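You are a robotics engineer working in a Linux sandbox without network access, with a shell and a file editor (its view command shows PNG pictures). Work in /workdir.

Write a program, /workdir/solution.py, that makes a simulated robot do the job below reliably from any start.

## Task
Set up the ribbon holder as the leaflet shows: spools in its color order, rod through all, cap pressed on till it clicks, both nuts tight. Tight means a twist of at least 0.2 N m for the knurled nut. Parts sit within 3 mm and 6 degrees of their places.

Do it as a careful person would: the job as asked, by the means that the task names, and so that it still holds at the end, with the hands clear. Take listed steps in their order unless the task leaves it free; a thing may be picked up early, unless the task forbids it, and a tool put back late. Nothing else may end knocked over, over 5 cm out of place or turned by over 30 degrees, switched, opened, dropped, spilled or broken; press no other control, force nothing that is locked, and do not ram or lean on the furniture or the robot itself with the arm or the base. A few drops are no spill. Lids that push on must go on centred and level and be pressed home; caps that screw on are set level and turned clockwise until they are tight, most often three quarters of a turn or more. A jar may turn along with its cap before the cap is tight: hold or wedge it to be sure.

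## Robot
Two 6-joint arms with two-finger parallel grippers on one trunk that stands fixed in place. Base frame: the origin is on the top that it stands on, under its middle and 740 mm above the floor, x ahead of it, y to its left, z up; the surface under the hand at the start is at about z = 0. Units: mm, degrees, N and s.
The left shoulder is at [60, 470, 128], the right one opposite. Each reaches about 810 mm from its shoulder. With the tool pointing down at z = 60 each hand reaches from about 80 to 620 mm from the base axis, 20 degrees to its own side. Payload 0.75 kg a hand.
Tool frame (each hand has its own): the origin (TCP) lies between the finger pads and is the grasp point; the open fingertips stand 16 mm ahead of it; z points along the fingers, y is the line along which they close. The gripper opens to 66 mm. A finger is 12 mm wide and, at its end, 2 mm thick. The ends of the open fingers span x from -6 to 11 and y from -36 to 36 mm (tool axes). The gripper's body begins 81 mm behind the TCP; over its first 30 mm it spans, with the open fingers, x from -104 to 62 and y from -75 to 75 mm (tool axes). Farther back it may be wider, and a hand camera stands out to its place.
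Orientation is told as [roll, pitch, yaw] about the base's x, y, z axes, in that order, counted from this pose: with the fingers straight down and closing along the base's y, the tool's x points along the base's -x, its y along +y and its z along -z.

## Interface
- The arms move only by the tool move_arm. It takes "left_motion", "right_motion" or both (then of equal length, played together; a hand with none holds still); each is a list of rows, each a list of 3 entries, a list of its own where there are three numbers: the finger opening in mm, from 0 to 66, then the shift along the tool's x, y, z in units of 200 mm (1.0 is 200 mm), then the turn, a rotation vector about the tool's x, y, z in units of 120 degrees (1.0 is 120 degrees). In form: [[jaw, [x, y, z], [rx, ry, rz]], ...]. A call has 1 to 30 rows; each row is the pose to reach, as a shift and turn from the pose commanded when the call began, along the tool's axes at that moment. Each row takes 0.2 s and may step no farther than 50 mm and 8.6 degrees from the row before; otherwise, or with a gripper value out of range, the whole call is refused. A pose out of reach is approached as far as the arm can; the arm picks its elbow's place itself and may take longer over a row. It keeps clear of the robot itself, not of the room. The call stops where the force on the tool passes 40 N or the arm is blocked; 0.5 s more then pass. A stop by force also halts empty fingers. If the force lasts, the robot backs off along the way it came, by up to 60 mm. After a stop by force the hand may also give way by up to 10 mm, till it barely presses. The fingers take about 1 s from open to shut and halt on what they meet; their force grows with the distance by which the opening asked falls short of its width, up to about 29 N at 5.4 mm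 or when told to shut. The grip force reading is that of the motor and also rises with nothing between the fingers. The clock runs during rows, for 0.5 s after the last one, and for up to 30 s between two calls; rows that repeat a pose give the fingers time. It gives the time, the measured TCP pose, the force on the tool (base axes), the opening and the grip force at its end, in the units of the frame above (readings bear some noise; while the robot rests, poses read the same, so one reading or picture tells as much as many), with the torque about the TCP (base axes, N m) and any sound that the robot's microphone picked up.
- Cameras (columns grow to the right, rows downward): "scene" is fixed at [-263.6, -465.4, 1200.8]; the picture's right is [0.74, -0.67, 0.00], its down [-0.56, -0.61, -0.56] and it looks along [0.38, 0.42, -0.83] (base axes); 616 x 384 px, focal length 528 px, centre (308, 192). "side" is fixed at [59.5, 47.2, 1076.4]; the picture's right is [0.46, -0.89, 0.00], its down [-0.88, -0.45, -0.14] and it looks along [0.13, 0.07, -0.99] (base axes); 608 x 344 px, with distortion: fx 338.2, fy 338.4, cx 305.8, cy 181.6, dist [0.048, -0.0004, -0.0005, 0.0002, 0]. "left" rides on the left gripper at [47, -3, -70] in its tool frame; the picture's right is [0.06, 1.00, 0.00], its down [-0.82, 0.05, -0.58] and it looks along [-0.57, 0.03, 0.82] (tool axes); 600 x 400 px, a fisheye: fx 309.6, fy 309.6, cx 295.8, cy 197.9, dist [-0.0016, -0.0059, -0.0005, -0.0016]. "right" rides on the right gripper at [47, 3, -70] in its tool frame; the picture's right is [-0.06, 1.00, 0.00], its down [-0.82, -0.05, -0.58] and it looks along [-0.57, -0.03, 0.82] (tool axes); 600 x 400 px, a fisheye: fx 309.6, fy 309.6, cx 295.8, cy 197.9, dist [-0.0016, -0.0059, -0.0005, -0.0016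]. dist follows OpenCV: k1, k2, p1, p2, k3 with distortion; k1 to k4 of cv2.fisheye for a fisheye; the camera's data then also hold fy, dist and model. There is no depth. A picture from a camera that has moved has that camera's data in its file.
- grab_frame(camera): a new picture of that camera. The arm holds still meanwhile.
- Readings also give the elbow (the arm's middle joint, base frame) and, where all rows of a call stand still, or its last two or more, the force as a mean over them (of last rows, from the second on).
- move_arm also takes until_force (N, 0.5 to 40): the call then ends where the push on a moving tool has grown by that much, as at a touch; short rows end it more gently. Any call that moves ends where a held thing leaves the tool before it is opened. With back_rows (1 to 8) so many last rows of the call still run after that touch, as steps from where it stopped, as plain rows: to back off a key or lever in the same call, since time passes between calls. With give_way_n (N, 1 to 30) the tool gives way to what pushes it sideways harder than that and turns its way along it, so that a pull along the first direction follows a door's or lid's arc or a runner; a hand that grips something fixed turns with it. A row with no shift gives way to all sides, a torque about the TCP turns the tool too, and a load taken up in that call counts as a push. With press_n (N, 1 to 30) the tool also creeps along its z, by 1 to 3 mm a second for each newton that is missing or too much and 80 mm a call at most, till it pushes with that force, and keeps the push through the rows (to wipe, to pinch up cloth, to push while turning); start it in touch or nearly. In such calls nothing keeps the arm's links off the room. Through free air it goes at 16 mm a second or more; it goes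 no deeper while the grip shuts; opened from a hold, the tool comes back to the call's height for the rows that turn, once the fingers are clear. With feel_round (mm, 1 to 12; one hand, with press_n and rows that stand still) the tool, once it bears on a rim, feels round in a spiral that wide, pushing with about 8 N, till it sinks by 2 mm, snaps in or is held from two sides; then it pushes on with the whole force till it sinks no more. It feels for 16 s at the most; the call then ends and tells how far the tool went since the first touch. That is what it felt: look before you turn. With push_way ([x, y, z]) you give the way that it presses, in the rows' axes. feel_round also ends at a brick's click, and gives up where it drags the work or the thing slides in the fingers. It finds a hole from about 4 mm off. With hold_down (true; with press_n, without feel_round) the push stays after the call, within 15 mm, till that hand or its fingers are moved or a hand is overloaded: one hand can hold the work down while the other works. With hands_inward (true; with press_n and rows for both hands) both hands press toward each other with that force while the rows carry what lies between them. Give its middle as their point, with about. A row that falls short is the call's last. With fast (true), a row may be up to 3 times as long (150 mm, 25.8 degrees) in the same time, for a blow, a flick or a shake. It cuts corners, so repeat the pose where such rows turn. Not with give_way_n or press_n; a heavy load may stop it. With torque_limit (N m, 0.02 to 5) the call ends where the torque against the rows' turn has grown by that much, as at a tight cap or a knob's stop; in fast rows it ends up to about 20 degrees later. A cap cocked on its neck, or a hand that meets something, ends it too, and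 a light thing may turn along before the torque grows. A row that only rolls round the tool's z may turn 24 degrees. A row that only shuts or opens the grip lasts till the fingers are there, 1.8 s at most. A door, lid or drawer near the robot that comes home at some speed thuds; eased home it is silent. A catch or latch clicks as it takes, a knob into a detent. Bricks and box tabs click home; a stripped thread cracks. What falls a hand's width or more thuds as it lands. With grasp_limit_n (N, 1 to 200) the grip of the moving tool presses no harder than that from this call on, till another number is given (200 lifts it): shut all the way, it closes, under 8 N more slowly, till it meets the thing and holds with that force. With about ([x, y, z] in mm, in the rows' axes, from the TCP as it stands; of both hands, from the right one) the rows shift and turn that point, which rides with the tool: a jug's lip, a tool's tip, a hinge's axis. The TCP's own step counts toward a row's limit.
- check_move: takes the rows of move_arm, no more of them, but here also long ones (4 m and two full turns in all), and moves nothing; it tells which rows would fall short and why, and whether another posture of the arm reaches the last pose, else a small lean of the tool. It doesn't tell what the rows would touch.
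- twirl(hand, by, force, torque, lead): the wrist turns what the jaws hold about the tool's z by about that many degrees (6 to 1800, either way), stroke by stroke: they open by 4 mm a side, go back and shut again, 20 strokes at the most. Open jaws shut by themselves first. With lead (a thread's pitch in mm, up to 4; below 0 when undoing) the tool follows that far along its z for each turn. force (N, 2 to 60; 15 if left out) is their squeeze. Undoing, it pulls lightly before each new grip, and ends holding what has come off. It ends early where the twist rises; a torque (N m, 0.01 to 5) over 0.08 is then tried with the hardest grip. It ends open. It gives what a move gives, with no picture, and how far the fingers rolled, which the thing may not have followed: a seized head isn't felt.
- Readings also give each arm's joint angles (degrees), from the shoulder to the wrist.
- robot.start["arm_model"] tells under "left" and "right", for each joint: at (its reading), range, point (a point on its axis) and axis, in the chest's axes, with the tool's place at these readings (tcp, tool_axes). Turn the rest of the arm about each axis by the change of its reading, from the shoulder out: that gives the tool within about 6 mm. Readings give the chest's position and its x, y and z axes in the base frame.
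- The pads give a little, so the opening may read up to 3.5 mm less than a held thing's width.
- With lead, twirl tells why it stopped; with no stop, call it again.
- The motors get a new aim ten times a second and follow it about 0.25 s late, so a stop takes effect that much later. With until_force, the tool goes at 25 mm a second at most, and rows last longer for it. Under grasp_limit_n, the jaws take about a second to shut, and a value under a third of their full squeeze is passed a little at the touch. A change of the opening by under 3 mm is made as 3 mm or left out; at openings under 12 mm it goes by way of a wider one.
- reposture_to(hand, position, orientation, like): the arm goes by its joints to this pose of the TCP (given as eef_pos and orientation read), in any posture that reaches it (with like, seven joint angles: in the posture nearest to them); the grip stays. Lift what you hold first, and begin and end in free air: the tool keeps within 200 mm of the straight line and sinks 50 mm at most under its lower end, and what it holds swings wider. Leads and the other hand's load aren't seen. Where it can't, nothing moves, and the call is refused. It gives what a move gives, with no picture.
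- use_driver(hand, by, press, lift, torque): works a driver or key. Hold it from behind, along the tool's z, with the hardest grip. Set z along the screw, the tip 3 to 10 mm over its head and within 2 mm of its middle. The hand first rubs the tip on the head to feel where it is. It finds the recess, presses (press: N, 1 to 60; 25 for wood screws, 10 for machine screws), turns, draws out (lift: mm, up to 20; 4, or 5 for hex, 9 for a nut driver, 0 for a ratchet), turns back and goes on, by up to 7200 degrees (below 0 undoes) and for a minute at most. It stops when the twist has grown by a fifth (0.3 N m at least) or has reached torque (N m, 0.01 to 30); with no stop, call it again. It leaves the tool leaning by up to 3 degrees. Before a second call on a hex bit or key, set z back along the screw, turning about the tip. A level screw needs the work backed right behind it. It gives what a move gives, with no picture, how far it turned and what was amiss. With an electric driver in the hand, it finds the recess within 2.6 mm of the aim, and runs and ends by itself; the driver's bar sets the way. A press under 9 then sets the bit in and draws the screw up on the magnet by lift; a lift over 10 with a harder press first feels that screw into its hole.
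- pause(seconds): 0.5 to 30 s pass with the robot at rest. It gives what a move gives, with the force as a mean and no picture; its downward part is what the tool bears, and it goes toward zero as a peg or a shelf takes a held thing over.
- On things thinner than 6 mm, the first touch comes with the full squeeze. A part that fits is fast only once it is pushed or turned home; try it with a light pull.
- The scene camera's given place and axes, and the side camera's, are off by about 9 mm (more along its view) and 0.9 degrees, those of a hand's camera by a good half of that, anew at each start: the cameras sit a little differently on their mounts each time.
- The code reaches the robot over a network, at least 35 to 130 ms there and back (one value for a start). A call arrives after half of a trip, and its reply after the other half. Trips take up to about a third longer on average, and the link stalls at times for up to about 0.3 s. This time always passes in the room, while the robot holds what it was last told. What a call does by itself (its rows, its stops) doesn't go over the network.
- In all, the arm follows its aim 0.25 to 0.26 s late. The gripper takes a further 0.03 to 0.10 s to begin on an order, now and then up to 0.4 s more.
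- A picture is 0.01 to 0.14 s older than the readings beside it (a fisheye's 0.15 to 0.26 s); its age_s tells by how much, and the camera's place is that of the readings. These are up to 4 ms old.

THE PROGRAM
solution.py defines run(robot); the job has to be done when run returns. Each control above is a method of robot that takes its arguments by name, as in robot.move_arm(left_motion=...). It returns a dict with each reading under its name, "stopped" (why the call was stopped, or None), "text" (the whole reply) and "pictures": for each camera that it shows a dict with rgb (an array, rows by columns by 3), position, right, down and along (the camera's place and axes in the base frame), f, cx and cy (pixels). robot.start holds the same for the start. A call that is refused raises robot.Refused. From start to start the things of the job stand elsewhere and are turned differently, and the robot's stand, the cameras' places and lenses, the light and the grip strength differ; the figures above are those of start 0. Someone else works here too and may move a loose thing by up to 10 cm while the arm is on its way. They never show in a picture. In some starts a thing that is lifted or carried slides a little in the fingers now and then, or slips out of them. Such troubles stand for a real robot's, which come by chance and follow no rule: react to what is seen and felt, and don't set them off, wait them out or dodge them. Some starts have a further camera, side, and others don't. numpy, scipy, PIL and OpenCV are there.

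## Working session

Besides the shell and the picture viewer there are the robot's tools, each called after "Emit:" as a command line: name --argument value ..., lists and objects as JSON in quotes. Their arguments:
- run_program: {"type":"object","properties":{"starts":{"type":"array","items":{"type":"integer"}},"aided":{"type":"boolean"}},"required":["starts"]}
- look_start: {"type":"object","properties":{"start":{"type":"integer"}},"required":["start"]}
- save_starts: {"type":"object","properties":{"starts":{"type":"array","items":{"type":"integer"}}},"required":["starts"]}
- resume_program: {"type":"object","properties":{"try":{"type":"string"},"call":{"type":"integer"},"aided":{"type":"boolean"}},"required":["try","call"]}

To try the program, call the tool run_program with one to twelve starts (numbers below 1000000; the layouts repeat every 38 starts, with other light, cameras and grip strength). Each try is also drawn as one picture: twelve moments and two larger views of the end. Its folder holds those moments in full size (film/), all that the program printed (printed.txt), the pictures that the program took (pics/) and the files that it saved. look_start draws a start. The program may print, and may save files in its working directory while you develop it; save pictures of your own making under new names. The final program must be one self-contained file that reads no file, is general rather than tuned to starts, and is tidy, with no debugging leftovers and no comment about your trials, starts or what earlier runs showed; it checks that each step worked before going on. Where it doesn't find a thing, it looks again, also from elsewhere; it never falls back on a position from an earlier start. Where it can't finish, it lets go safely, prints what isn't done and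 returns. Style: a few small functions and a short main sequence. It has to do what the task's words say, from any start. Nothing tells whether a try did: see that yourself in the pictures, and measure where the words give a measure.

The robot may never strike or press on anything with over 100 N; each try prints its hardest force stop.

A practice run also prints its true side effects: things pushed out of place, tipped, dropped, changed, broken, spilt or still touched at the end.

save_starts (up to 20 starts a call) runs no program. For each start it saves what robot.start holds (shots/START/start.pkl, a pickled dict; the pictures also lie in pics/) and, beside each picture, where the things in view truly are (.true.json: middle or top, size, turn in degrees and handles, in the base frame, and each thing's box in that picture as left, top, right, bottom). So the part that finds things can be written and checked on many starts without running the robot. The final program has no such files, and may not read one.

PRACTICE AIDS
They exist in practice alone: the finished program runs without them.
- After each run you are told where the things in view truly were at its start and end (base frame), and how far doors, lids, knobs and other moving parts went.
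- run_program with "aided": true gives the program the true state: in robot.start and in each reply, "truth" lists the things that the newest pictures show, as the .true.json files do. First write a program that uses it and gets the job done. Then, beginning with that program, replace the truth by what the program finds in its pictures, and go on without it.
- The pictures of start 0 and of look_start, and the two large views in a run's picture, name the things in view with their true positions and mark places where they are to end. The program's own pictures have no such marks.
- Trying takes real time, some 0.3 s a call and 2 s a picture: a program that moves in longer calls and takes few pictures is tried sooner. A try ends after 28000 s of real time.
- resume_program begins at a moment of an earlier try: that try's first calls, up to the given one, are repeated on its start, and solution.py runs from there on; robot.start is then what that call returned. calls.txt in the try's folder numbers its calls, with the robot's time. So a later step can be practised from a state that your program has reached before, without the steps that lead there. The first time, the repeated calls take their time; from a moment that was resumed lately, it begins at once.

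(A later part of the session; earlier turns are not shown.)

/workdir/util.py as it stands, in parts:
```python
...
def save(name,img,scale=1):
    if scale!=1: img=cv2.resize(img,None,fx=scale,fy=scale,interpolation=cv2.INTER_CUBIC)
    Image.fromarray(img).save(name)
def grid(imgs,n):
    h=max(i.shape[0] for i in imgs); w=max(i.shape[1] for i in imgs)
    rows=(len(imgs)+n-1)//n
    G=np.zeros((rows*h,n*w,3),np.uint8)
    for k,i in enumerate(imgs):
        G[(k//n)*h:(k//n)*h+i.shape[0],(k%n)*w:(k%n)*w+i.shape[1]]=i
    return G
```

```bash
cd /workdir && cat src/f_calib.py src/g_cell.py src/h_handle.py src/i_steps.py
```

```text
# ---------------------------------------------------------------- calibration on the holder

ORIGIN = np.eye(4)
# the tool's yaw, its lean sideways and towards the shoulder, and its distance from the holder
CALIBRATION_VIEWS = ((0, 0, 0, 190), (50, -15, 0, 130), (100, 10, 10, 150), (30, 20, 20, 110),
                     (-40, 0, 25, 170), (-90, -15, 0, 120), (-45, 15, 0, 100), (10, -10, 5, 100))
# doubts about the base's pose, the joint readings and the camera's mount
CALIBRATION_DOUBT = np.r_[100, 100, 5, 0.7, 0.7, 20, [0.6] * 3, [3] * 3, [5] * 3, [0.5] * 3]


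def hand_pose(position, yaw=0.0, lean=(0, 0, 0)):
    """The tool pointing down, turned by yaw, then leaned by a rotation vector."""
    return pose(position, lean) @ pose(turn=Z * yaw) @ DOWN


def backed(frame, distance):
    return frame @ pose(-Z * distance)


class Calibration:
    """Finds where an arm stands in the holder's frame, its joints' errors and its camera's mount."""

    def __init__(self, arm):
        self.arm, self.base, self.mount = arm, arm.base, arm.mount
        self.state, self.sightings = np.zeros(18), {}

    def adopt(self, state):
        self.arm.base = pose(state[:3], state[3:6]) @ self.base
        self.arm.offsets = state[6:12].copy()
        self.arm.mount = pose(state[12:15], state[15:]) @ self.mount

    def misses(self, state):
        self.adopt(state)
        arm, result = self.arm, [state / CALIBRATION_DOUBT]
        for angles, seen, scale in self.sightings.values():
            tool = ORIGIN if angles is None else arm.forward(angles + arm.offsets)
            result.append(scale @ twist(inv(tool @ arm.mount @ seen)))
        return np.concatenate(result)

    def add(self, angles, picture, found, floor):
        """Takes in a sighting of the holder, or of the fingers if there are no joint angles."""
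        doubt = 9 * inv(found.information + 1e-3 * np.eye(6)) + np.diag(np.repeat(floor, 3) ** 2)
        self.sightings[picture] = angles, inv(picture.frame) @ found.frame, np.linalg.cholesky(inv(doubt)).T
        for _ in range(3):
            miss = self.misses(self.state)
            slopes = np.array([self.misses(self.state + step) - miss for step in 0.01 * np.eye(18)]) * 100
            weight = np.r_[np.ones(18), 1 / np.hypot(1, miss[18:] / 3)]
            self.state -= np.linalg.solve(slopes * weight @ slopes.T, slopes * weight @ miss)
        self.adopt(self.state)

    def see_holder(self, angles, picture):
        picture.frame = self.arm.forward(angles + self.arm.offsets) @ self.arm.mount
        found = fit(HOLDER, [picture], ORIGIN, (6, 6, 6, 2, 2, 2), (20, 12, 8, 4, 3, 2))
        for span, turn in ((24, 8), (90, 24)):
            if found.share < 0.75:
                guess = seek(HOLDER, [picture], ORIGIN, level_grid(span, span / 12), np.arange(-turn, turn + 1, 4))[0]
                other = fit(HOLDER, [picture], guess, (15, 15, 15, 4, 4, 4), (20, 12, 12, 8, 4, 4, 3, 2))
                found = max(found, other, key=lambda each: each.count)
        if found.share > 0.6 and found.count > 100:
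            self.add(angles, picture, found, (0.2, 0.08))

    def see_fingers(self, picture):
        picture = Picture(picture.data, self.arm.mount, self.arm.gains)
        found = fit(make_fingers(self.arm.opening), [picture], ORIGIN, (5, 5, 5, 1, 1, 2), (30, 20, 12, 8, 4, 3, 2))
        if found.share > 0.5:
            self.add(None, picture, found, (0.3, 0.4))

    def run(self):
        arm, views = self.arm, []
        target = np.array([-20, np.sign(arm.shoulder[1]) * 25, 30])
        for yaw, sideways, least, distance in CALIBRATION_VIEWS:
            out = unit((target - arm.shoulder) * [1, 1, 0])
            yaw = heading(out) + yaw * np.sign(arm.shoulder[1])
            tools = [backed(hand_pose(target, yaw, np.cross(out, Z) * lean + out * sideways), distance)
                     for lean in range(least, 46, 5)]
            tools = [tool for tool in tools if arm.posture(tool, 12) is not None and tool[2, 3] > 105]
            if tools:
                arm.move(tools[0])
                picture = arm.look()
                views.append((arm.angles, picture))
                self.see_holder(*views[-1])
        for angles, picture in views[:3]:
            self.see_fingers(picture)
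            self.see_holder(angles, picture)
        if sum(picture in self.sightings for _, picture in views) < 4:
            raise Trouble(f'the {arm.side} camera does not find the holder')
        log(len(self.sightings), self.state, 'rms', np.sqrt((self.misses(self.state)[18:] ** 2).mean()))


# ---------------------------------------------------------------- what is where

# where the hands wait and look from, in the robot's frame: x, y, yaw and the lean back towards the robot
PARK = {'left': (295, 400, 0, 0), 'right': (285, -300, 0, 0)}
LOOKOUTS = {'left': ((195, 360, 110, 0), (130, 190, 0, 15), (225, 220, 0, 0), (345, 150, 0, 0), (455, 310, 0, -8),
                     (475, 480, 0, 0), (345, 440, 0, 0), (235, 410, 0, 0)),
            'right': ((130, -140, 0, 10), (215, -130, 0, 0), (345, -90, 0, 0), (420, -190, 0, -8), (345, -300, 0, 0),
                      (225, -270, 0, 10))}
LOOK_HEIGHT = 240.0
WORK_AREA = np.array([[-30, -460], [680, 690]])


class Thing:
    def __init__(self, kind, frame, support=None):
        self.kind, self.frame, self.support = kind, frame, support and (support, frame)

    @property
    def body(self):
        return self.kind.shape, self.frame

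    def apart(self, other):
        return norm(self.frame[:2, 3] - other.frame[:2, 3]) > 15 and gap(self.body, other.body) > -1.5


def raised(frame, height):
    return shifted(frame, Z * max(0.0, height - frame[2, 3]))


class Cell:
    """The arms and all that is known of the table, in the holder's frame."""

    def __init__(self, robot):
        self.arms = self.left, self.right = Arm(robot, 'left'), Arm(robot, 'right')
        self.fixed, self.loose, self.seated, self.views = [(HOLDER, ORIGIN)], [], [], []
        self.leaflet = None

    def obstacles(self, without=None):
        return self.fixed + [thing.body for thing in self.loose + self.seated if thing is not without]

    def ground(self, point):
        """The height of what a part would lie on there; None outside the work area."""
        place = apply(inv(self.left.base), point)[:2]
        if ((place > WORK_AREA[0]) & (place < WORK_AREA[1])).all():
            return FLOOR if HOLDER.distances(np.array([[point[0], point[1], FLOOR / 2]]))[0] < 0 else TABLE
        return None

    def room(self, bodies, without=None):
        """The least distance of bodies from the table and from all other things."""
        least = min(apply(frame, shape.corners)[:, 2].min() - TABLE for shape, frame in bodies)
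        return min(least, *(gap(body, other) for body in bodies for other in self.obstacles(without)))

    def station(self, arm, x, y, yaw, lean):
        return hand_pose(apply(arm.base, (x, y, LOOK_HEIGHT)), yaw, Y * lean)

    def way(self, arm, goal):
        """Poses that lead up, across and down to a goal, clear of all things and of the robot; None if none do."""
        middle = self.station(arm, *PARK[arm.side])
        ways = [[raised(arm.tool, height), raised(goal, height), goal] for height in (0, 90, 120, 160, 210)]
        for goals in ways + [[raised(arm.tool, 160), middle, raised(goal, 160), goal]]:
            try:
                route = arm.route(goals, 15)
            except Trouble:
                continue
            tools = [arm.forward(angles + arm.offsets) for angles in route]
            bodies = [(make_fingers(arm.jaw if arm.thing is None else round(arm.opening)), ORIGIN), (HAND, ORIGIN)]
            bodies += [(arm.thing.kind.shape, arm.held)] if arm.thing else []
            rooms = np.array([self.room([(shape, tool @ frame) for shape, frame in bodies], arm.thing) for tool in tools])
            steps = np.arange(len(tools))
            wanted = np.minimum(np.minimum(rooms[0] - 1 + steps, rooms[-1] - 1 + steps[::-1]), 12)
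            if (rooms >= wanted).all() and arm.accepts(route):
                return goals
        return None

    def travel(self, arm, goal):
        for other in self.arms:
            park = self.station(other, *PARK[other.side])
            if other is not arm and norm(other.tool[:3, 3] - park[:3, 3]) > 30 and not other.busy:
                self.follow(other, park)
        self.follow(arm, goal)

    def follow(self, arm, goal):
        goals = self.way(arm, goal)
        if goals is None:
            raise Trouble(f'there is no way for the {arm.side} arm to {goal[:3, 3].round()}')
        arm.move(*goals)
        miss = twist(inv(goal) @ arm.tool)
        if arm.reply['stopped'] or norm(miss[:3]) > 16 or norm(miss[3:]) > 3:
            log('MISS', goal[:3, 3], miss)
            arm.restart()
            raise Trouble(f'the {arm.side} arm was held up on its way')

    def look(self, arm):
        picture = arm.look()
        self.mask(picture)
        return picture

    def mask(self, picture):
        picture.hiding = [(HOLDER, ORIGIN)]
        if self.leaflet is not None:
            picture.clear *= 1 - picture.covered(LEAFLET, self.leaflet)

    def survey(self, shift=(0, 0)):
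        """Pictures of the whole work area from above."""
        self.views = []
        for arm in self.arms:
            for x, y, yaw, lean in LOOKOUTS[arm.side]:
                try:
                    self.travel(arm, self.station(arm, x + shift[0], y + shift[1], yaw, lean))
                    self.views.append(self.look(arm))
                except Trouble as trouble:
                    log('LOOKOUT', trouble)
                    continue

    def find(self, kind, pictures, count=1):
        """Adds up to so many parts of a kind from the pictures to the loose things; returns how many."""
        found = []
        for rank, (rest, support) in enumerate(kind.rests):
            found += [(score * (0.85 if rank else 1), Thing(kind, frame, support))
                      for score, frame in sightings(kind, rest, pictures, self.ground) if score > 0.15]
            best = []
            for score, thing in sorted(found, key=lambda each: -each[0]):
                others = self.loose + self.seated + [other for _, other in best]
                if len(best) < count and all(thing.apart(other) for other in others):
                    best.append((score, thing))
            if sum(score > 0.3 for score, _ in best) == count:
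                break
        log('find', kind.name, [(round(float(score), 2), twist(thing.frame)[[0, 1, 2, 5]].round().astype(int).tolist()) for score, thing in best])
        self.loose += [thing for _, thing in best]
        self.fixed += [thing.support for _, thing in best if thing.support]
        return len(best)

    def find_leaflet(self):
        guess = self.left.base @ pose((495, 80, TABLE))
        shifts = np.array([[x, y, 0] for x in range(-60, 61, 5) for y in range(-260, 261, 10)])
        pictures = [picture for picture in self.views if picture.frame[0, 3] > guess[0, 3] - 230]
        found = fit(LEAFLET, pictures, seek(LEAFLET, pictures, guess, shifts, range(-12, 13, 3))[0],
                    (10, 15, 1, 0.3, 1, 3), (12, 8, 4, 3))
        log('leaflet', twist(found.frame), found.share, found.count)
        return found.frame if found.share > 0.35 and found.count > 100 else None


def read_order(leaflet, pictures):
    """The spools' colours from left to right in the leaflet's view from above; None if they can't be read."""
    slope = unit(np.array([152.0, 0, 265]))
    votes = np.zeros((5, len(SPOOLS)))
    for place in range(5):
        patch = np.array([slope * up - Y * (96 + 19 * place + aside) for up in range(52, 69, 2) for aside in (-3, 0, 3)])
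        for picture in pictures:
            pixels = picture.project(apply(leaflet, patch))
            if picture.shows(pixels).all() and norm(picture.frame[:3, 3] - apply(leaflet, patch[0])) < 420:
                votes[place] += [sample(picture.mask(colour), pixels).mean() for colour in SPOOLS]
    order = [list(SPOOLS)[best] for best in votes.argmax(1)]
    log('order', order, votes.max(1), votes.sum(1))
    sure = votes.max(1) > np.maximum(0.5, 0.65 * votes.sum(1))
    return order if len(set(order)) == 5 and sure.all() else None


def spot_holder(arm, picture):
    """Sets the arm's base roughly from a picture of the holder; returns whether it showed."""
    patches = [cells for cells in blobs(picture, 'holder', 25) if 9 * len(cells) > 5000]
    if patches:
        guess = pose(max(patches, key=len).mean(0))
        frame = seek(HOLDER, [picture], guess, level_grid(110, 5), range(-12, 13, 4))[0]
        found = fit(HOLDER, [picture], frame, (15, 15, 15, 4, 4, 4), (20, 12, 12, 8, 4, 4, 3, 2))
        log(arm.side, 'spot', found.share, found.count, twist(found.frame))
        if found.share > 0.5 and found.count > 60:
            arm.base = inv(pose(found.frame[:3, 3] * [1, 1, 0])) @ arm.base
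            return True
    return False


def get_ready(cell):
    """Calibrates both arms, finds the parts and reads the leaflet; returns the colour order."""
    left, right = cell.arms
    right.restart(cell.station(right, *PARK['right']))
    for x, y in ((300, 230), (300, 110), (220, 250), (400, 200), (220, 80)):
        left.restart(cell.station(left, x, y, 0, 0))
        if spot_holder(left, left.look()):
            break
    else:
        raise Trouble('the holder is nowhere to be seen')
    Calibration(left).run()
    left.move(cell.station(left, *PARK['left']))
    right.base = left.base
    Calibration(right).run()
    for shift in ((0, 0), (-25, 40), (20, -50)):
        cell.survey(shift)
        leaflet = cell.find_leaflet()
        order = leaflet is not None and read_order(leaflet, cell.views)
        if order:
            break
    else:
        raise Trouble('the leaflet could not be read')
    cell.leaflet = leaflet
    cell.fixed.append((LEAFLET, leaflet))
    for picture in cell.views:
        cell.mask(picture)
    for kind, count in ((BAR, 1), (NUT, 2), *((spool, 1) for spool in SPOOLS.values()), (ROD, 1), (CAP, 1), (DIVIDER, 4)):
        cell.find(kind, cell.views, count)
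    return order


# ---------------------------------------------------------------- picking and placing

STANDOFF = 45.0


def jaw_for(width):
    return min(OPEN, round(width + 12))


def holds(cell, arm, thing, frame, grip):
    """The ways to have a thing in this grip at a pose, as (cost, the thing's pose), the cheapest first."""
    hold, width, _ = grip
    hand = (make_fingers(jaw_for(width)), HAND)
    frames = [frame @ symmetry for symmetry in thing.kind.symmetries]
    leans = [angle_between((each @ hold)[:3, 2], -Z) for each in frames]
    rated = []
    for index in np.argsort(leans):
        lean, tool = leans[index], frames[index] @ hold
        if lean > min([62] + [cost + 10 for cost, _ in rated]):
            break
        tools = tool, backed(tool, STANDOFF / 2), backed(tool, STANDOFF), shifted(tool, Z * STANDOFF)
        postures = [arm.posture(each) for each in tools[::3]]
        if all(angles is not None for angles in postures):
            room = min(cell.room([(shape, each) for shape in hand], thing) for each in tools)
            strain = max(0, 35 - postures[1][2]) + abs(postures[0][5]) / 20
            if room > 0.3:
                rated.append((lean + strain + 12 * max(0, 2.5 - room) + max(0, 8 - room), frames[index]))
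    return sorted(rated, key=lambda each: each[0])


def plans(cell, thing, start, goal):
    """The ways in which one arm can take a thing from one pose to another: (cost, arm, grip, start, goal)."""
    found = []
    for arm in cell.arms:
        near = not arm.busy and all(norm((frame[:3, 3] - arm.shoulder)[:2]) < 740 for frame in (start, goal))
        for grip in thing.kind.grips if near else ():
            ends = holds(cell, arm, thing, goal, grip)
            starts = holds(cell, arm, thing, start, grip) if ends else []
            found += [(first + last + grip[2], arm, grip, begin, end) for first, begin in starts[:6] for last, end in ends[:1]]
    return sorted(found, key=lambda plan: plan[0])


def pick(cell, thing, options):
    """Takes a thing by the first plan that the robot accepts; returns the arm and the pose planned at the goal."""
    for cost, arm, (hold, width, _), start, goal in options:
        tool = start @ hold
        if arm.accepts(arm.route([raised(arm.tool, 160), raised(backed(tool, STANDOFF), 160), backed(tool, STANDOFF), tool])):
            break
        log('  refused', twist(tool))
    else:
        raise Trouble(f'no arm can take the {thing.kind.name}')
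    log('pick', thing.kind.name, arm.side, 'cost', round(cost), twist(tool))
    cell.travel(arm, backed(tool, STANDOFF))
    picture = cell.look(arm)
    score, thing.frame = refit(thing.kind, [picture], start)
    log('  seen', round(score, 2), twist(thing.frame)[:3] - twist(start)[:3], twist(thing.frame @ inv(start))[3:])
    keep('seen', picture, [thing.body])
    if score < 0.2:
        cell.loose.remove(thing)
        raise Trouble(f'the {thing.kind.name} is not where it was')
    tool = thing.frame @ hold
    arm.jaw = float(jaw_for(width))
    arm.poise(backed(tool, 25), 10 * tool[:3, 2], 2)
    arm.move(tool, speed=5)
    arm.set_jaw(0)
    held = inv(arm.tool) @ thing.frame
    log('  closed', arm.opening, twist(held @ hold), arm.force)
    if not width - 4.5 < arm.opening < width + 2:
        raise Trouble(f'the {thing.kind.name} was missed')
    slip = twist(held @ hold)
    arm.thing, arm.held = thing, pose(slip[:3] * [1, 0, 1], slip[3:] * [0, 1, 0]) @ inv(hold)
    arm.move(shifted(arm.tool, Z * 30), speed=8)
    return arm, goal


def miss_of(arm, frame):
    """How far the held thing is from a pose: shift and turn, along the holder's axes."""
    now = arm.tool @ arm.held
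    return np.r_[now[:3, 3] - frame[:3, 3], twist(now @ inv(frame))[3:]]


def sight(cell, arm, doubt=(2, 0.5, 2, 1, 3, 1)):
    """Looks at the held thing and the holder; returns the holder's pose as the arm would have to take it."""
    picture, shape = cell.look(arm), arm.thing.kind.shape
    picture.hiding = []
    found = fit(shape, [picture], arm.tool @ arm.held, doubt, (12, 8, 4, 3, 2), arm.tool)
    change = twist(inv(arm.tool) @ found.frame @ inv(arm.held))
    arm.held = inv(arm.tool) @ found.frame
    picture.hiding = [(shape, found.frame)] + [thing.body for thing in cell.seated]
    holder = fit(HOLDER, [picture], ORIGIN, (1, 1, 1, 0.3, 0.3, 0.3), (4, 3, 2), pose(arm.tool[:3, 3]))
    log('  sight', round(found.share, 2), found.count, change, '| holder', round(holder.share, 2), holder.count,
        twist(holder.frame @ pose(arm.tool[:3, 3])) - np.r_[arm.tool[:3, 3], 0, 0, 0])
    keep('sight', picture, [(shape, found.frame), (HOLDER, holder.frame)])
    return holder.frame


def spots(cell, thing):
    """Poses in which a thing could lie on the table between the arms, the roomiest and handiest first."""
    rated = []
    for rest, support in thing.kind.rests:
        for x, y, yaw in np.mgrid[140:421:20, -120:121:30, 0:180:45].reshape(3, -1).T if support is None else ():
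            frame = pose(apply(cell.left.base, (x, y, 0)) * [1, 1, 0] + Z * TABLE, Z * yaw) @ rest
            room = min(gap((thing.kind.shape, frame), other, 35) for other in cell.obstacles(thing))
            if room > 8 and cell.ground(frame[:3, 3]) == TABLE:
                rated.append((np.hypot(x - 240, 2 * y) / 10 + yaw / 45 - room, frame))
        if rated:
            break
    return [frame for _, frame in sorted(rated, key=lambda each: each[0])]


def lay_down(cell, arm, frame):
    tool = frame @ inv(arm.held)
    cell.travel(arm, shifted(tool, Z * 25))
    arm.poise(shifted(tool, Z * 10), -10 * Z, 1)
    arm.move(shifted(tool, -Z), speed=3, learn=False)
    log('  laid', miss_of(arm, frame), arm.force)
    let_go(cell, arm)


def fetch(cell, thing, seat):
    """Gets a thing into a hand that can seat it, by way of the table if need be."""
    options = plans(cell, thing, thing.frame, seat)
    if not options or options[0][0] > 90:
        for spot in spots(cell, thing)[:12]:
            second = plans(cell, thing, spot, seat)
            first = second and plans(cell, thing, thing.frame, spot)
            if first:
                lay_down(cell, *pick(cell, thing, first))
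                options = plans(cell, thing, thing.frame, seat)
                break
    return pick(cell, thing, options)


def let_go(cell, arm):
    thing, arm.thing = arm.thing, None
    thing.frame = arm.tool @ arm.held
    arm.set_jaw(jaw_for(arm.opening))
    arm.move(backed(arm.tool, STANDOFF), speed=10)
    arm.set_jaw(OPEN)
    return thing


def set_in(cell, arm, seat, depth):
    """Lowers the held thing into a seat that is so deep."""
    cell.travel(arm, shifted(seat, Z * (depth + 12)) @ inv(arm.held))
    seat = sight(cell, arm) @ seat
    tool = seat @ inv(arm.held)
    arm.reach(shifted(tool, Z * (depth + 4)), 0.5)
    arm.move(shifted(tool, Z * (depth - 5)), speed=3, learn=False)
    log('  entering', miss_of(arm, seat), arm.force)
    arm.move(tool, speed=4, learn=False)
    log('  down', miss_of(arm, seat), arm.force)
    thing = let_go(cell, arm)
    picture = cell.look(arm)
    found = fit(thing.kind.shape, [picture], seat, (3, 3, 3, 3, 3, 3))
    log('  check', round(found.share, 2), found.count, twist(inv(seat) @ found.frame))
    keep('check', picture, [(thing.kind.shape, found.frame)])
    cell.loose.remove(thing)
    cell.seated.append(thing)


# ---------------------------------------------------------------- the steps

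ROD_SEAT = pose((0, -WALL_OUT - 11.4, ROD_HEIGHT))
CAP_SEAT = pose((0, WALL_OUT + 12, ROD_HEIGHT))
BAR_SEAT = pose((STUD_X, 0, COLLAR_TOP + 5.4))
ROD_LENGTH = 230.3


def thread_rod(cell, arm, seat):
    def tool_at(tip):
        """The tool's pose with the rod's tip at that y and its head a little high while there is room for that."""
        point = apply(seat, Y * ROD_LENGTH)
        line = pose(point + Y * (tip - point[1]), X * -np.interp(tip, (-WALL_OUT, -40), (1.2, 0)))
        return holder @ line @ shifted(seat, -point) @ inv(arm.held)

    holder = ORIGIN
    cell.travel(arm, shifted(tool_at(-WALL_OUT - 20), Z * 8))
    for _ in range(2):
        holder = sight(cell, arm, (1, 0.5, 1, 1, 4, 1.5))
        arm.reach(tool_at(-WALL_OUT - 10))
        log('  tip', apply(inv(holder) @ arm.tool @ arm.held, Y * ROD_LENGTH))
    for tip in (-85, -45, 0, 45, 85, 105, 117.7):
        arm.move(tool_at(tip), speed=5)
        log('  tip', tip, apply(inv(holder) @ arm.tool @ arm.held, Y * ROD_LENGTH), 'head', (arm.tool @ arm.held)[:3, 3], arm.force)
        if apply(inv(holder) @ arm.tool @ arm.held, Y * ROD_LENGTH)[1] < tip - 8:
            keep('stuck', cell.look(arm), [(ROD.shape, arm.tool @ arm.held)])
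            raise Trouble('the rod is stuck')
    keep('in', cell.look(arm), [(ROD.shape, arm.tool @ arm.held)])
    arm.thing.frame = seat
    cell.loose.remove(arm.thing)
    cell.seated.append(arm.thing)
    arm.busy = True


def press_cap(cell, arm, seat):
    cell.travel(arm, shifted(seat, Y * 30) @ inv(arm.held))
    holder = sight(cell, arm)
    tool = holder @ seat @ inv(arm.held)
    arm.reach(shifted(tool, Y * 21))
    for y in (12, 6, 0, -3, -6, -9, -12):
        arm.move(shifted(tool, Y * y), speed=2, learn=False)
        log('  cap', y, miss_of(arm, holder @ seat), arm.force, 'right', cell.right.tool[:3, 3], repr(arm.reply['text'][-200:]) if y == -12 else '')
    keep('cap', cell.look(arm), [(CAP.shape, arm.tool @ arm.held)])
    arm.move(tool, speed=3, learn=False)
    thing = let_go(cell, arm)
    keep('cap', cell.look(arm), [(CAP.shape, seat)])
    cell.loose.remove(thing)
    cell.seated.append(thing)
    cell.right.busy = False
    let_go(cell, cell.right)


def screw_nut(cell, arm, seat):
    top = shifted(seat, Z * (STUD_TOP + 8.7 - seat[2, 3]))
    cell.travel(arm, shifted(top, Z * 12) @ inv(arm.held))
    holder = sight(cell, arm)
    tool = holder @ top @ inv(arm.held)
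    arm.reach(shifted(tool, Z * 4), 0.5)
    for z in (0, -3, -6, -9):
        arm.move(shifted(tool, Z * z), speed=2, learn=False)
        log('  nut', z, miss_of(arm, holder @ top), arm.force)
    keep('nut', cell.look(arm), [(NUT.shape, arm.tool @ arm.held)])
    for _ in range(3):
        arm.note(arm.robot.twirl(hand=arm.side, by=720, force=20, torque=0.3, lead=1.0))
        log('  twirl', miss_of(arm, holder @ top), arm.opening, repr(arm.reply['text'][:400]), arm.reply['stopped'])
        keep('nut', cell.look(arm), [(NUT.shape, seat)])
    arm.command = arm.angles + arm.bias
    thing = let_go(cell, arm)
    cell.loose.remove(thing)
    cell.seated.append(thing)
```

```bash
cd /workdir && cat rec.py exp6.py exp7.py exp8.py show.py util.py ds.py t27.py t30.py; ls runs/014_start2 | head -30; cat runs/014_start2/notes.txt | head -80
```

```text
import pickle, time, traceback
class Recorder:
    def __init__(s,robot): s._r=robot; s.start=robot.start; s.Refused=robot.Refused; s.n=0; s.last=robot.start; s.truth={}; _REC.append(s)
    def __getattr__(s,name):
        f=getattr(s._r,name)
        def call(**kw):
            r=f(**kw); s.n+=1
            if 'clock' in r: s.last=r
            if r.get('truth'): s.truth=r['truth']
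            t=r.get('text','')
            for line in t.split('\n'):
                if 'sound' in line.lower() or 'heard' in line.lower(): log('  SOUND',line)
            if name=='check_move' and 'every row is in reach' not in t: log('  CHECK',t[:200].replace('\n',' '))
            return r
        return call
_LOG=[None]; _REC=[]; _KEPT=[0]; _T0=time.time()
def log(*a):
    if _LOG[0] is None: _LOG[0]=open('notes.txt','w',buffering=1); np.set_printoptions(suppress=True,linewidth=220,precision=1)
    print('%4d'%(_REC[0].n if _REC else 0),*a,file=_LOG[0])
def keep(tag,pic,items,s=2):
    im=cv2.resize(np.clip(pic.rgb*170,0,255).astype(np.uint8),None,fx=s,fy=s,interpolation=cv2.INTER_CUBIC)
    for sh,T in items:
        P,f,n,w=match_edges(pic,sh,T,2)
        px=pic.project(apply(T,P)) if len(P) else []
        for a,b,ww in zip(px,f,w):
            ok=ww>.3 and np.linalg.norm(a-b)<1
            cv2.circle(im,tuple(np.round(((a+.5)*s-.5)*16).astype(int).tolist()),16,(255,0,255) if ok else (255,0,0) if ww>.3 else (0,0,255),-1,cv2.LINE_AA,4)
    name='k%04d_%s'%(_REC[0].n,tag)
    cv2.imwrite(name+'.jpg',im[...,::-1])
    pickle.dump(dict(data=pic.data,frame=pic.frame,rgb=np.float16(pic.rgb),clear=pic.clear>.5,frames=[T for _,T in items],truth=_REC[0].truth),open(name+'.pkl','wb'))
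def run(robot):
    robot=Recorder(robot); cell=Cell(robot)
    def step(kind,seat,how,*a):
        thing=min([t for t in cell.loose if t.kind is kind],key=lambda t:norm(t.frame[:3,3]))
        arm,goal=fetch(cell,thing,seat); how(cell,arm,goal,*a); log('time',round(time.time()-_T0))
    try:
        order=get_ready(cell); log('time',time.time()-_T0)
        for y in (-57,-19,19,57): step(DIVIDER,pose((0,y,38)),set_in,RAIL_TOP-FLOOR)
        for c,y in zip(order,(76,38,0,-38,-76)): step(SPOOLS[c],pose((0,y,38.2)),set_in,50)
        step(ROD,ROD_SEAT,thread_rod)
        step(CAP,CAP_SEAT,press_cap)
        step(BAR,BAR_SEAT,set_in,20)
        for y in (-STUD_Y,STUD_Y): step(NUT,pose((STUD_X,y,38.5)),screw_nut)
        cell.travel(cell.left,cell.station(cell.left,*PARK['left']))
    except Exception: log(traceback.format_exc())
def run(robot):
    robot=Recorder(robot); cell=Cell(robot); L=cell.left
    data=[]
    play=L.play
    def logged(commands,**o):
        a=L.angles.copy(); play(commands,**o); data.append((a,np.array(commands),L.angles.copy(),o,TAG[0]))
    TAG=['']; L.play=logged
    try:
        order=get_ready(cell); log('time',time.time()-_T0)
        seat=pose((0,-19,38))
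        D=[t for t in cell.loose if t.kind is DIVIDER]
        thing=min(D,key=lambda t:norm(t.frame[:3,3]))
        arm,seat=fetch(cell,thing,seat)
        cell.travel(arm, shifted(seat, Z * 26) @ inv(arm.held))
        seat = sight(cell, arm) @ seat
        tool = seat @ inv(arm.held)
        for dx,dy in ((0,0),(0,0),(0,1),(0,-1),(1,0),(-1,0),(0,0),(0,0),(0,1.5),(0,-1.5),(1.5,0),(-1.5,0),(0,0),(0,0)):
            TAG[0]='free'
            t=shifted(tool,(dx,dy,0))
            arm.poise(shifted(t,Z*21),-10*Z); a=miss_of(arm,seat)
            TAG[0]='contact'
            arm.move(shifted(t,Z*10),speed=2.5,learn=False); m=miss_of(arm,seat)
            log('try',dx,dy,'to',m,arm.force,'IN' if m[2]<12.3 else 'BLOCKED')
            arm.move(shifted(t,Z*26),speed=4,learn=False)
        sight(cell,arm)
    except Exception: log(traceback.format_exc())
    pickle.dump(data,open('moves.pkl','wb'))
import re
def run(robot):
    robot=Recorder(robot); L=Arm(robot,'left'); L.base=np.eye(4)
    S=L.shoulder*[1,1,0]; out=pose(turn=Z*-46)[:3,0]; n=0
    L.restart(hand_pose(S+out*260+Z*200,-46))
    for jaw in (16.,):
      L.jaw=jaw
      for z in (15,45,100):
        for lean in (-25,0,15,30,45):
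          row=''
          for yaw in (0,45,75,90,105,135,170):
            def tool(r): return hand_pose(S+out*r+Z*z,-46+yaw,np.cross(Z,out)*lean)
            try:
                r=list(L.route([tool(270)],60)[1:]); k=len(r); a=r[-1]; rs=np.linspace(260,50,22)
                r=[r[i] for i in np.linspace(0,k-1,8).round().astype(int)]
                for rr in rs:
                    b=L.solve(tool(rr),a); a=a if b is None else b; r.append(a)
                x=robot._r.check_move(**L.rows(r))['text']
                if 'every row' in x: row+='   ok '
                else:
                    i=int(re.search(r'\(row (\d+)',x).group(1)); row+=' %4d%s'%(rs[i-9] if i>8 else -1,'b' if 'body' in x else 's' if 'itself' in x else '?')
                    if 'body' not in x and n<3: n+=1; log(x[:300])
            except Trouble: row+='   ik '
          log(z,lean,row)
import sys,glob
from util import *
from PIL import Image
fs=[]
for a in sys.argv[3:]: fs+=sorted(glob.glob('/workdir/runs/'+a))
ims=[np.array(Image.open(f).convert('RGB')) for f in fs]
for im,f in zip(ims,fs): cv2.putText(im,f[14:],(10,30),0,1,(255,255,0),2)
save('/workdir/v/a.png',grid(ims,int(sys.argv[1])),float(sys.argv[2]))
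import pickle, json, numpy as np, cv2
from PIL import Image
def load(s): return pickle.load(open(f'/workdir/shots/{s}/start.pkl','rb'))
def truth(s):
    T={}
    import glob
    out=[]
    for f in glob.glob(f'/workdir/shots/{s}/pics/*.true.json'):
        for t in json.load(open(f))['things']:
            k=(t['name'],tuple(t['centre']))
            if k not in T: T[k]=t
    return list(T.values())
def save(name,img,scale=1):
    if scale!=1: img=cv2.resize(img,None,fx=scale,fy=scale,interpolation=cv2.INTER_CUBIC)
    Image.fromarray(img).save(name)
def grid(imgs,n):
    h=max(i.shape[0] for i in imgs); w=max(i.shape[1] for i in imgs)
    rows=(len(imgs)+n-1)//n
    G=np.zeros((rows*h,n*w,3),np.uint8)
    for k,i in enumerate(imgs):
        G[(k//n)*h:(k//n)*h+i.shape[0],(k%n)*w:(k%n)*w+i.shape[1]]=i
    return G
from dv import *
np.set_printoptions(suppress=True,linewidth=200,precision=2)
FING=make_fingers(66)
def dataset(run):
    D=pickle.load(open(f'/workdir/runs/{run}/pics.pkl','rb')); st=load(int(run.split('start')[1]))
    G={h:table_gains(st['pictures'][h]['rgb']) for h in ('left','right')}
    for p in D['pics']:
        q=Picture(p['data'],p['frame'],G[p['cam']]); q.clear*=1-q.covered(FING,p['tool']); p['pic']=q
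    return D
RUNS=['008_start%d'%s for s in (2,7,15,24,11,30)]
from dv import *
job=('spool divider','small ribbon spool','spool rod','guide bar','rod cap','knurled nut','divider block','rod rest','spool cradle','leaflet')
for s in range(38):
    T=truth(s); g=lambda n:[t for t in T if t['name']==n]
    H=[t for t in T if 'holder' in t['name'] or 'dispenser' in t['name']]
    rod=g('spool rod'); o=[t for t in T if t['name'] not in job and t not in H]
    txt=''
    if rod:
        r=rod[0]; a=np.radians(r['yaw']+90); d=np.array([np.cos(a),np.sin(a)]); d*=-np.sign(d[1]); head=np.array(r['centre'][:2])+d*109
        near=min(o+[dict(name='-',centre=[0,-2000,0],size=[0,0,0],foot_top_z=[0,0])],key=lambda t:norm(np.array(t['centre'][:2])-head)-max(t['size'][:2])/2)
        txt='head %4.0f %4.0f yaw %3.0f near %s %.0f top %.0f'%(*head,wrap(r['yaw'],180),near['name'],norm(np.array(near['centre'][:2])-head)-max(near['size'][:2])/2,near['foot_top_z'][1])
    c=lambda n:' '.join('%.0f,%.0f'%tuple(t['centre'][:2]) for t in g(n))
    print(s,txt,'| H',*[t['centre'][:2] for t in H[:1]],'bar',c('guide bar'),'cap',c('rod cap'),'nuts',c('knurled nut'),'blk',c('divider block'),'cr',c('spool cradle'))
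from ds import *
M=pickle.load(open(f'runs/014_start2/moves.pkl','rb'))
F=[m for m in M if m[4]=='free'][12:42]
ref=F[0][2]
for j in (0,2,3,4):
    print('joint',j)
    for a,c,b,o,t in F[:19]: print('  start %5.2f'%(a-ref)[j],'cmds',(c-ref)[:,j],'end %5.2f'%(b-ref)[j], ' d %5.2f'%(c[-1]-b)[j])
calls.txt
film
film.png
k0120_seen.jpg
k0120_seen.pkl
k0130_sight.jpg
k0130_sight.pkl
k0242_sight.jpg
k0242_sight.pkl
moves.pkl
notes.txt
pics
printed.txt
solution.py
   4 left spot 0.7285223367697594 424 [ 6.6 -8.6  2.4  0.3 -3.4 -1.4]
  28 11 [18.2 -0.8  0.4  0.2  0.   0.7 -0.   0.1  0.3  3.1  1.8  0.9 -7.6  3.9  0.  -0.2 -0.4  0.1] rms 0.378132313834965
  53 11 [-14.3  -5.1  -0.9  -0.2   0.3   0.    0.    0.1   0.   -1.9   1.8  -1.   -1.1  -3.4   3.    0.3  -0.5  -0.3] rms 0.293410173503343
 113 leaflet [151.  -57.9   0.4   0.2  -0.7  -4.8] 0.6442577030812325 460
 113 order ['red', 'orange', 'yellow', 'green', 'blue'] [2. 1. 1. 2. 2.] [2. 1. 1. 2. 2.]
 113 find guide bar [(0.69, [72, -39, 5, 168])]
 113 find nut [(0.66, [128, 280, 7, -2]), (0.66, [-59, 280, 8, 0])]
 113 find red spool [(0.76, [-185, -372, 32, 8])]
 113 find orange spool [(0.5, [-211, -210, 32, 9])]
 113 find yellow spool [(0.57, [-176, -427, 32, 9])]
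 113 find green spool [(0.62, [-203, -264, 32, 9])]
 113 find blue spool [(0.33, [-194, -318, 32, 9])]
 113 find rod [(0.39, [26, -433, 20, -5])]
 113 find cap [(0.45, [102, 150, 9, 2])]
 113 find divider [(0.81, [-140, 120, 32, 171]), (0.65, [-135, 153, 33, 171]), (0.61, [-124, 220, 33, 172]), (0.56, [-130, 187, 33, 172])]
 113 time 152.420428276062
 114 pick divider left cost 6 [-136.6  119.3   46.3   13.6  179.4    0.5]
 120   seen 0.81 [ 0.  -0.3  0.1] [-0.   0.   0.5]
 123   poise 2 [ 0.   0.4 -1.7] [  2. -37.   3.   3.  -3. -18.]
 125   closed 3.0 [ 0.5 -0.2  2.2 -0.   0.2  0. ] [ 0.1 -0.5  6.2]
 130   sight 1.0 32 [ 0.1  0.1  0.1  0.1  0.1 -0. ] | holder 0.95 218 [-0.5 -0.1 -0.2  0.1  0.   0. ]
 136   poise 5 [ 0.5 -0.3  0.5] [ 2. -3. 16.  3. -8.  4.]
 137 try 0 0 to [-0.4  0.7  8.8  0.3  0.2 -0. ] [ 2.3 -2.   2.8] IN
 144   poise 5 [-0.9 -0.4 -0.7] [-17.  -9.   1.  12.  -5.   3.]
 145 try 0 0 to [-0.7 -0.3  8.9  0.1 -0.1 -0.2] [ 1.7 -2.5  2.3] IN
 152   poise 5 [-0.3 -0.4 -0.8] [  1.  -6.  -6. -15.  14. -12.]
 153 try 0 1 to [-0.6  1.1 10.  -0.2 -0.1 -0.1] [ 0.5 -1.9  2.8] IN
 160   poise 5 [-0.5 -0.1  0.4] [ -2.  -8.  21.  -8. -35.  -1.]
 161 try 0 -1 to [ 1.  -3.3 13.7 -0.4 -0.3  0. ] [ 4.2 -6.3 13.7] BLOCKED
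 168   poise 5 [ 0.1 -0.2 -0.7] [  9.  12. -33. -25.  51.   7.]
 169 try 1 0 to [ 0.8  0.   9.4 -0.1  0.2  0.1] [ 1.8 -1.1  3.5] IN
 176   poise 5 [-1.2  0.3  0.1] [  6.   3.  -4. -38. -22.   3.]
 177 try -1 0 to [ 0.8  0.1 12.2 -0.1 -0.4  0. ] [ 0.2 -1.5  5.6] IN
 182   poise 3 [ 0.3  0.3 -0. ] [ 5.  1. -2.  0.  2.  2.]
 183 try 0 0 to [ 0.5  0.4 11.4 -0.1 -0.1  0.1] [ 0.8 -2.   2.9] IN
 190   poise 5 [-0.3  1.2 -0.3] [  5.  -7.   5.   3. -37.  16.]
 191 try 0 0 to [ 2.  -3.7 13.6 -0.7 -0.4  0.3] [ 0.3 -3.1 11.9] BLOCKED
 198   poise 5 [ 0.7 -0.5  2.1] [  1.  -1.  45.   6. -41.  14.]
 199 try 0 1.5 to [-0.4  0.3 10.3 -0.1 -0.1 -0.2] [-0.9 -2.8  6.9] IN
 206   poise 5 [-0.5 -0.5  1.5] [ -2.  14.   7. -15. -10.   6.]
 207 try 0 -1.5 to [ 1.1 -2.3 13.  -0.2  0.   0.1] [ 1.7 -2.8 11.7] BLOCKED
 214   poise 5 [ 1.5  1.5 -1.7] [ 22.  -2. -30.   6.  36.  -9.]
 215 try 1.5 0 to [ 0.5 -0.1 11.1  0.1 -0.  -0.1] [ 0.9 -1.8  5.2] IN
 222   poise 5 [1.1 1.1 0.3] [16.  5. -3.  6. -3. -2.]
 223 try -1.5 0 to [-0.9 -0.1  9.9 -0.1 -0.2 -0. ] [ 1.4 -2.2  3.4] IN
 230   poise 5 [-1.4  1.  -1.5] [ -1.   8. -43. -13.  14.  -5.]
 231 try 0 0 to [-0.6 -0.   7.6  0.3  0.3  0. ] [ 0.4 -0.2  3.2] IN
 238   poise 5 [-0.1  0.9  0.3] [  5.   1.   4.   3. -29.  15.]
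 239 try 0 0 to [ 0.3 -0.4 11.3  0.1  0.  -0.1] [ 1.2 -2.8  5.8] IN
 242   sight 1.0 31 [-0.4  0.  -1.2  0.  -0.2 -0.1] | holder 0.95 229 [-0.5  0.1 -0.1  0.2 -0.   0.1]
```

View /workdir/start0/pics/000_scene.png

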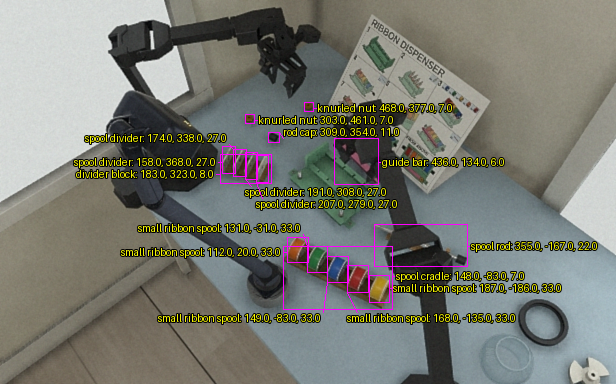

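```bash
cd /workdir && ls v | head -80; ls runs/014_start2/pics | head -60; cat runs/014_start2/calls.txt | sed -n 110,150p | cut -c1-200
```

```text
a.png
b.png
c.png
d.png
e.png
hand.png
hand2.png
o.pkl
parts.png
000_left.json
000_left.png
000_right.json
000_right.png
000_scene.json
000_scene.png
000_side.json
000_side.png
004_left.json
004_left.png
008_left.json
008_left.png
012_left.json
012_left.png
015_left.json
015_left.png
019_left.json
019_left.png
023_left.json
023_left.png
027_left.json
027_left.png
030_left.json
030_left.png
034_left.json
034_left.png
039_right.json
039_right.png
043_right.json
043_right.png
047_right.json
047_right.png
051_right.json
051_right.png
054_right.json
054_right.png
058_right.json
058_right.png
062_right.json
062_right.png
066_right.json
066_right.png
074_left.json
074_left.png
079_left.json
079_left.png
083_left.json
083_left.png
088_left.json
088_left.png
092_left.json
092_left.png
097_left.json
097_left.png
101_left.json
101_left.png
106_left.json
106_left.png
113_right.json
113_right.png
110 145.2 s check_move
111 147.4 s move_arm
112 148.6 s pause
113 148.8 s grab_frame
114 167.4 s check_move
115 167.6 s check_move
116 169.4 s move_arm
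117 169.7 s check_move
118 172.7 s move_arm
119 173.9 s pause
120 174.0 s grab_frame
121 175.5 s move_arm
122 177.5 s move_arm
123 179.5 s move_arm
124 181.4 s move_arm
125 182.6 s move_arm
126 184.2 s move_arm
127 184.8 s check_move
128 187.8 s move_arm
129 189.0 s pause
130 189.1 s grab_frame
131 190.3 s move_arm
132 192.3 s move_arm
133 194.3 s move_arm
134 196.3 s move_arm
135 198.3 s move_arm
136 200.3 s move_arm
137 202.2 s move_arm
138 204.0 s move_arm
139 205.0 s move_arm
140 207.1 s move_arm
141 209.1 s move_arm
142 211.1 s move_arm
143 213.1 s move_arm
144 215.1 s move_arm
145 217.0 s move_arm
146 218.8 s move_arm
147 219.8 s move_arm
148 221.8 s move_arm
149 223.8 s move_arm
150 225.9 s move_arm
```

```bash
cd /workdir && python -c "
from util import *
ims=[np.array(Image.open(f'runs/014_start2/pics/{n}.png').convert('RGB')) for n in ('083_left','088_left','092_left','106_left')]
save('v/a.png',grid(ims,2),1.3)"; cat dv.py; cat runs/014_start2/printed.txt | head -20
```

```text
import sys,glob
from util import *
def loadsrc(names):
    g=globals()
    for n in names: exec(compile(open(glob.glob(f'/workdir/src/{n}_*.py')[0]).read(),n,'exec'),g)
loadsrc(sorted(f[13] for f in glob.glob('/workdir/src/*.py')))
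def camT(p):
    T=np.eye(4); T[:3,:3]=Rotation.from_matrix(np.array([p['right'],p['down'],p['along']]).T).as_matrix(); T[:3,3]=p['position']; return T
def readT(r,h):
    T=np.eye(4); T[:3,:3]=Rotation.from_euler('xyz',r[h+'_orientation'],degrees=True).as_matrix(); T=T@DOWN; T[:3,3]=r[h+'_eef_pos']; return T
def draw(pic,items,s=2,reach=2,crop=None):
    im=cv2.resize(np.clip(pic.rgb*170,0,255).astype(np.uint8),None,fx=s,fy=s,interpolation=cv2.INTER_CUBIC)
    for sh,T in items:
        P,f,n,w=match_edges(pic,sh,T,reach)
        px=pic.project(apply(T,P)) if len(P) else []
        for a,b,ww in zip(px,f,w):
            ok=ww>.3 and np.linalg.norm(a-b)<1
            cv2.circle(im,tuple(np.round(((a+.5)*s-.5)*16).astype(int)),14,(255,0,255) if ok else (255,0,0) if ww>.3 else (0,0,255),-1,cv2.LINE_AA,4)
    if crop: im=im[int(crop[1]*s):int(crop[3]*s),int(crop[0]*s):int(crop[2]*s)]
    return im
from scipy.spatial import cKDTree
def shots(run):
    L=pickle.load(open(f'/workdir/runs/{run}/log.pkl','rb')); out=[]; last=L[0][2]; tag=None
    for name,kw,r in L[1:]:
        if name=='grab_frame':
            c=kw['camera']
            out.append(dict(cam=c,data=r['pictures'][c],reply=last,tag=kw['tag']))
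        elif 'clock' in r: last=r
    return L[0][2],out
def gains_of(p):
    im=p['rgb'][10:140,60:540].reshape(-1,3).astype(float)+1
    hsv=cv2.cvtColor(np.float32(im[None]),cv2.COLOR_RGB2HSV)[0]
    ok=(hsv[:,1]<.35)&(hsv[:,2]>70)&(im[:,2]>.9*im[:,1])
    return TABLE_RGB/np.median(im[ok],0)
def fitdims(build,D,items,free,iters=6,reach=3,prior={},sig=(5,5,5,3,3,3),verbose=True):
    """items: list of [pictures,T]"""
    D=dict(D)
    for it in range(iters):
        S=build(D); disp=[]
        for k in free:
            S2=build({**D,k:D[k]+.01})
            key=lambda s:np.c_[s.points,s.faces.sum(1)*2]
            j=cKDTree(key(S2)).query(key(S))[1]; d=(S2.points[j]-S.points); d-=S.tangents*(d*S.tangents).sum(1,keepdims=True)
            d[np.linalg.norm(d,axis=1)>.05]=0
            disp.append(d/.01)
        disp=np.stack(disp,1); tree=cKDTree(S.points)
        A=np.zeros((len(free),)*2); b=np.zeros(len(free)); sh=[]; rs=[]
        for item in items:
            pics,T=item[:2]; sg=item[2] if len(item)>2 else sig
            f=fit(S,pics,T,sg,(reach,2)); item[1]=T=f.frame; sh.append(f.share)
            Js=[];ms=[];ws=[]
            for p in pics:
                m=match_edges(p,S,T,reach)
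                if not len(m[0]): continue
                miss,J=edge_system(p,m,T,T)
                Js.append(np.c_[J,(disp[tree.query(m[0])[1]]*J[:,None,:3]).sum(2)]); ms.append(miss); ws.append(m[3]/(1+(miss/(.35*reach))**2)**2)
            if not Js: continue
            J=np.vstack(Js);miss=np.concatenate(ms);w=np.concatenate(ws); rs.append(np.sqrt((w*miss**2).sum()/w.sum()))
            H=J.T@(J*w[:,None]); g=J.T@(w*miss); H[:6,:6]+=np.diag(1/np.square(sg))
            K=np.linalg.solve(H[:6,:6],H[:6,6:]); A+=H[6:,6:]-H[6:,:6]@K; b+=g[6:]-K.T@g[:6]
        A+=np.eye(len(free))*.5
        st=np.linalg.solve(A,b)
        for k,s in zip(free,st): D[k]=float(D[k]+s)
    if verbose: print({k:round(v,2) for k,v in D.items()},'share',np.mean(sh).round(3),'rms',np.mean(rs).round(3),'last step',np.abs(st).max().round(3))
    return D
log=print
```

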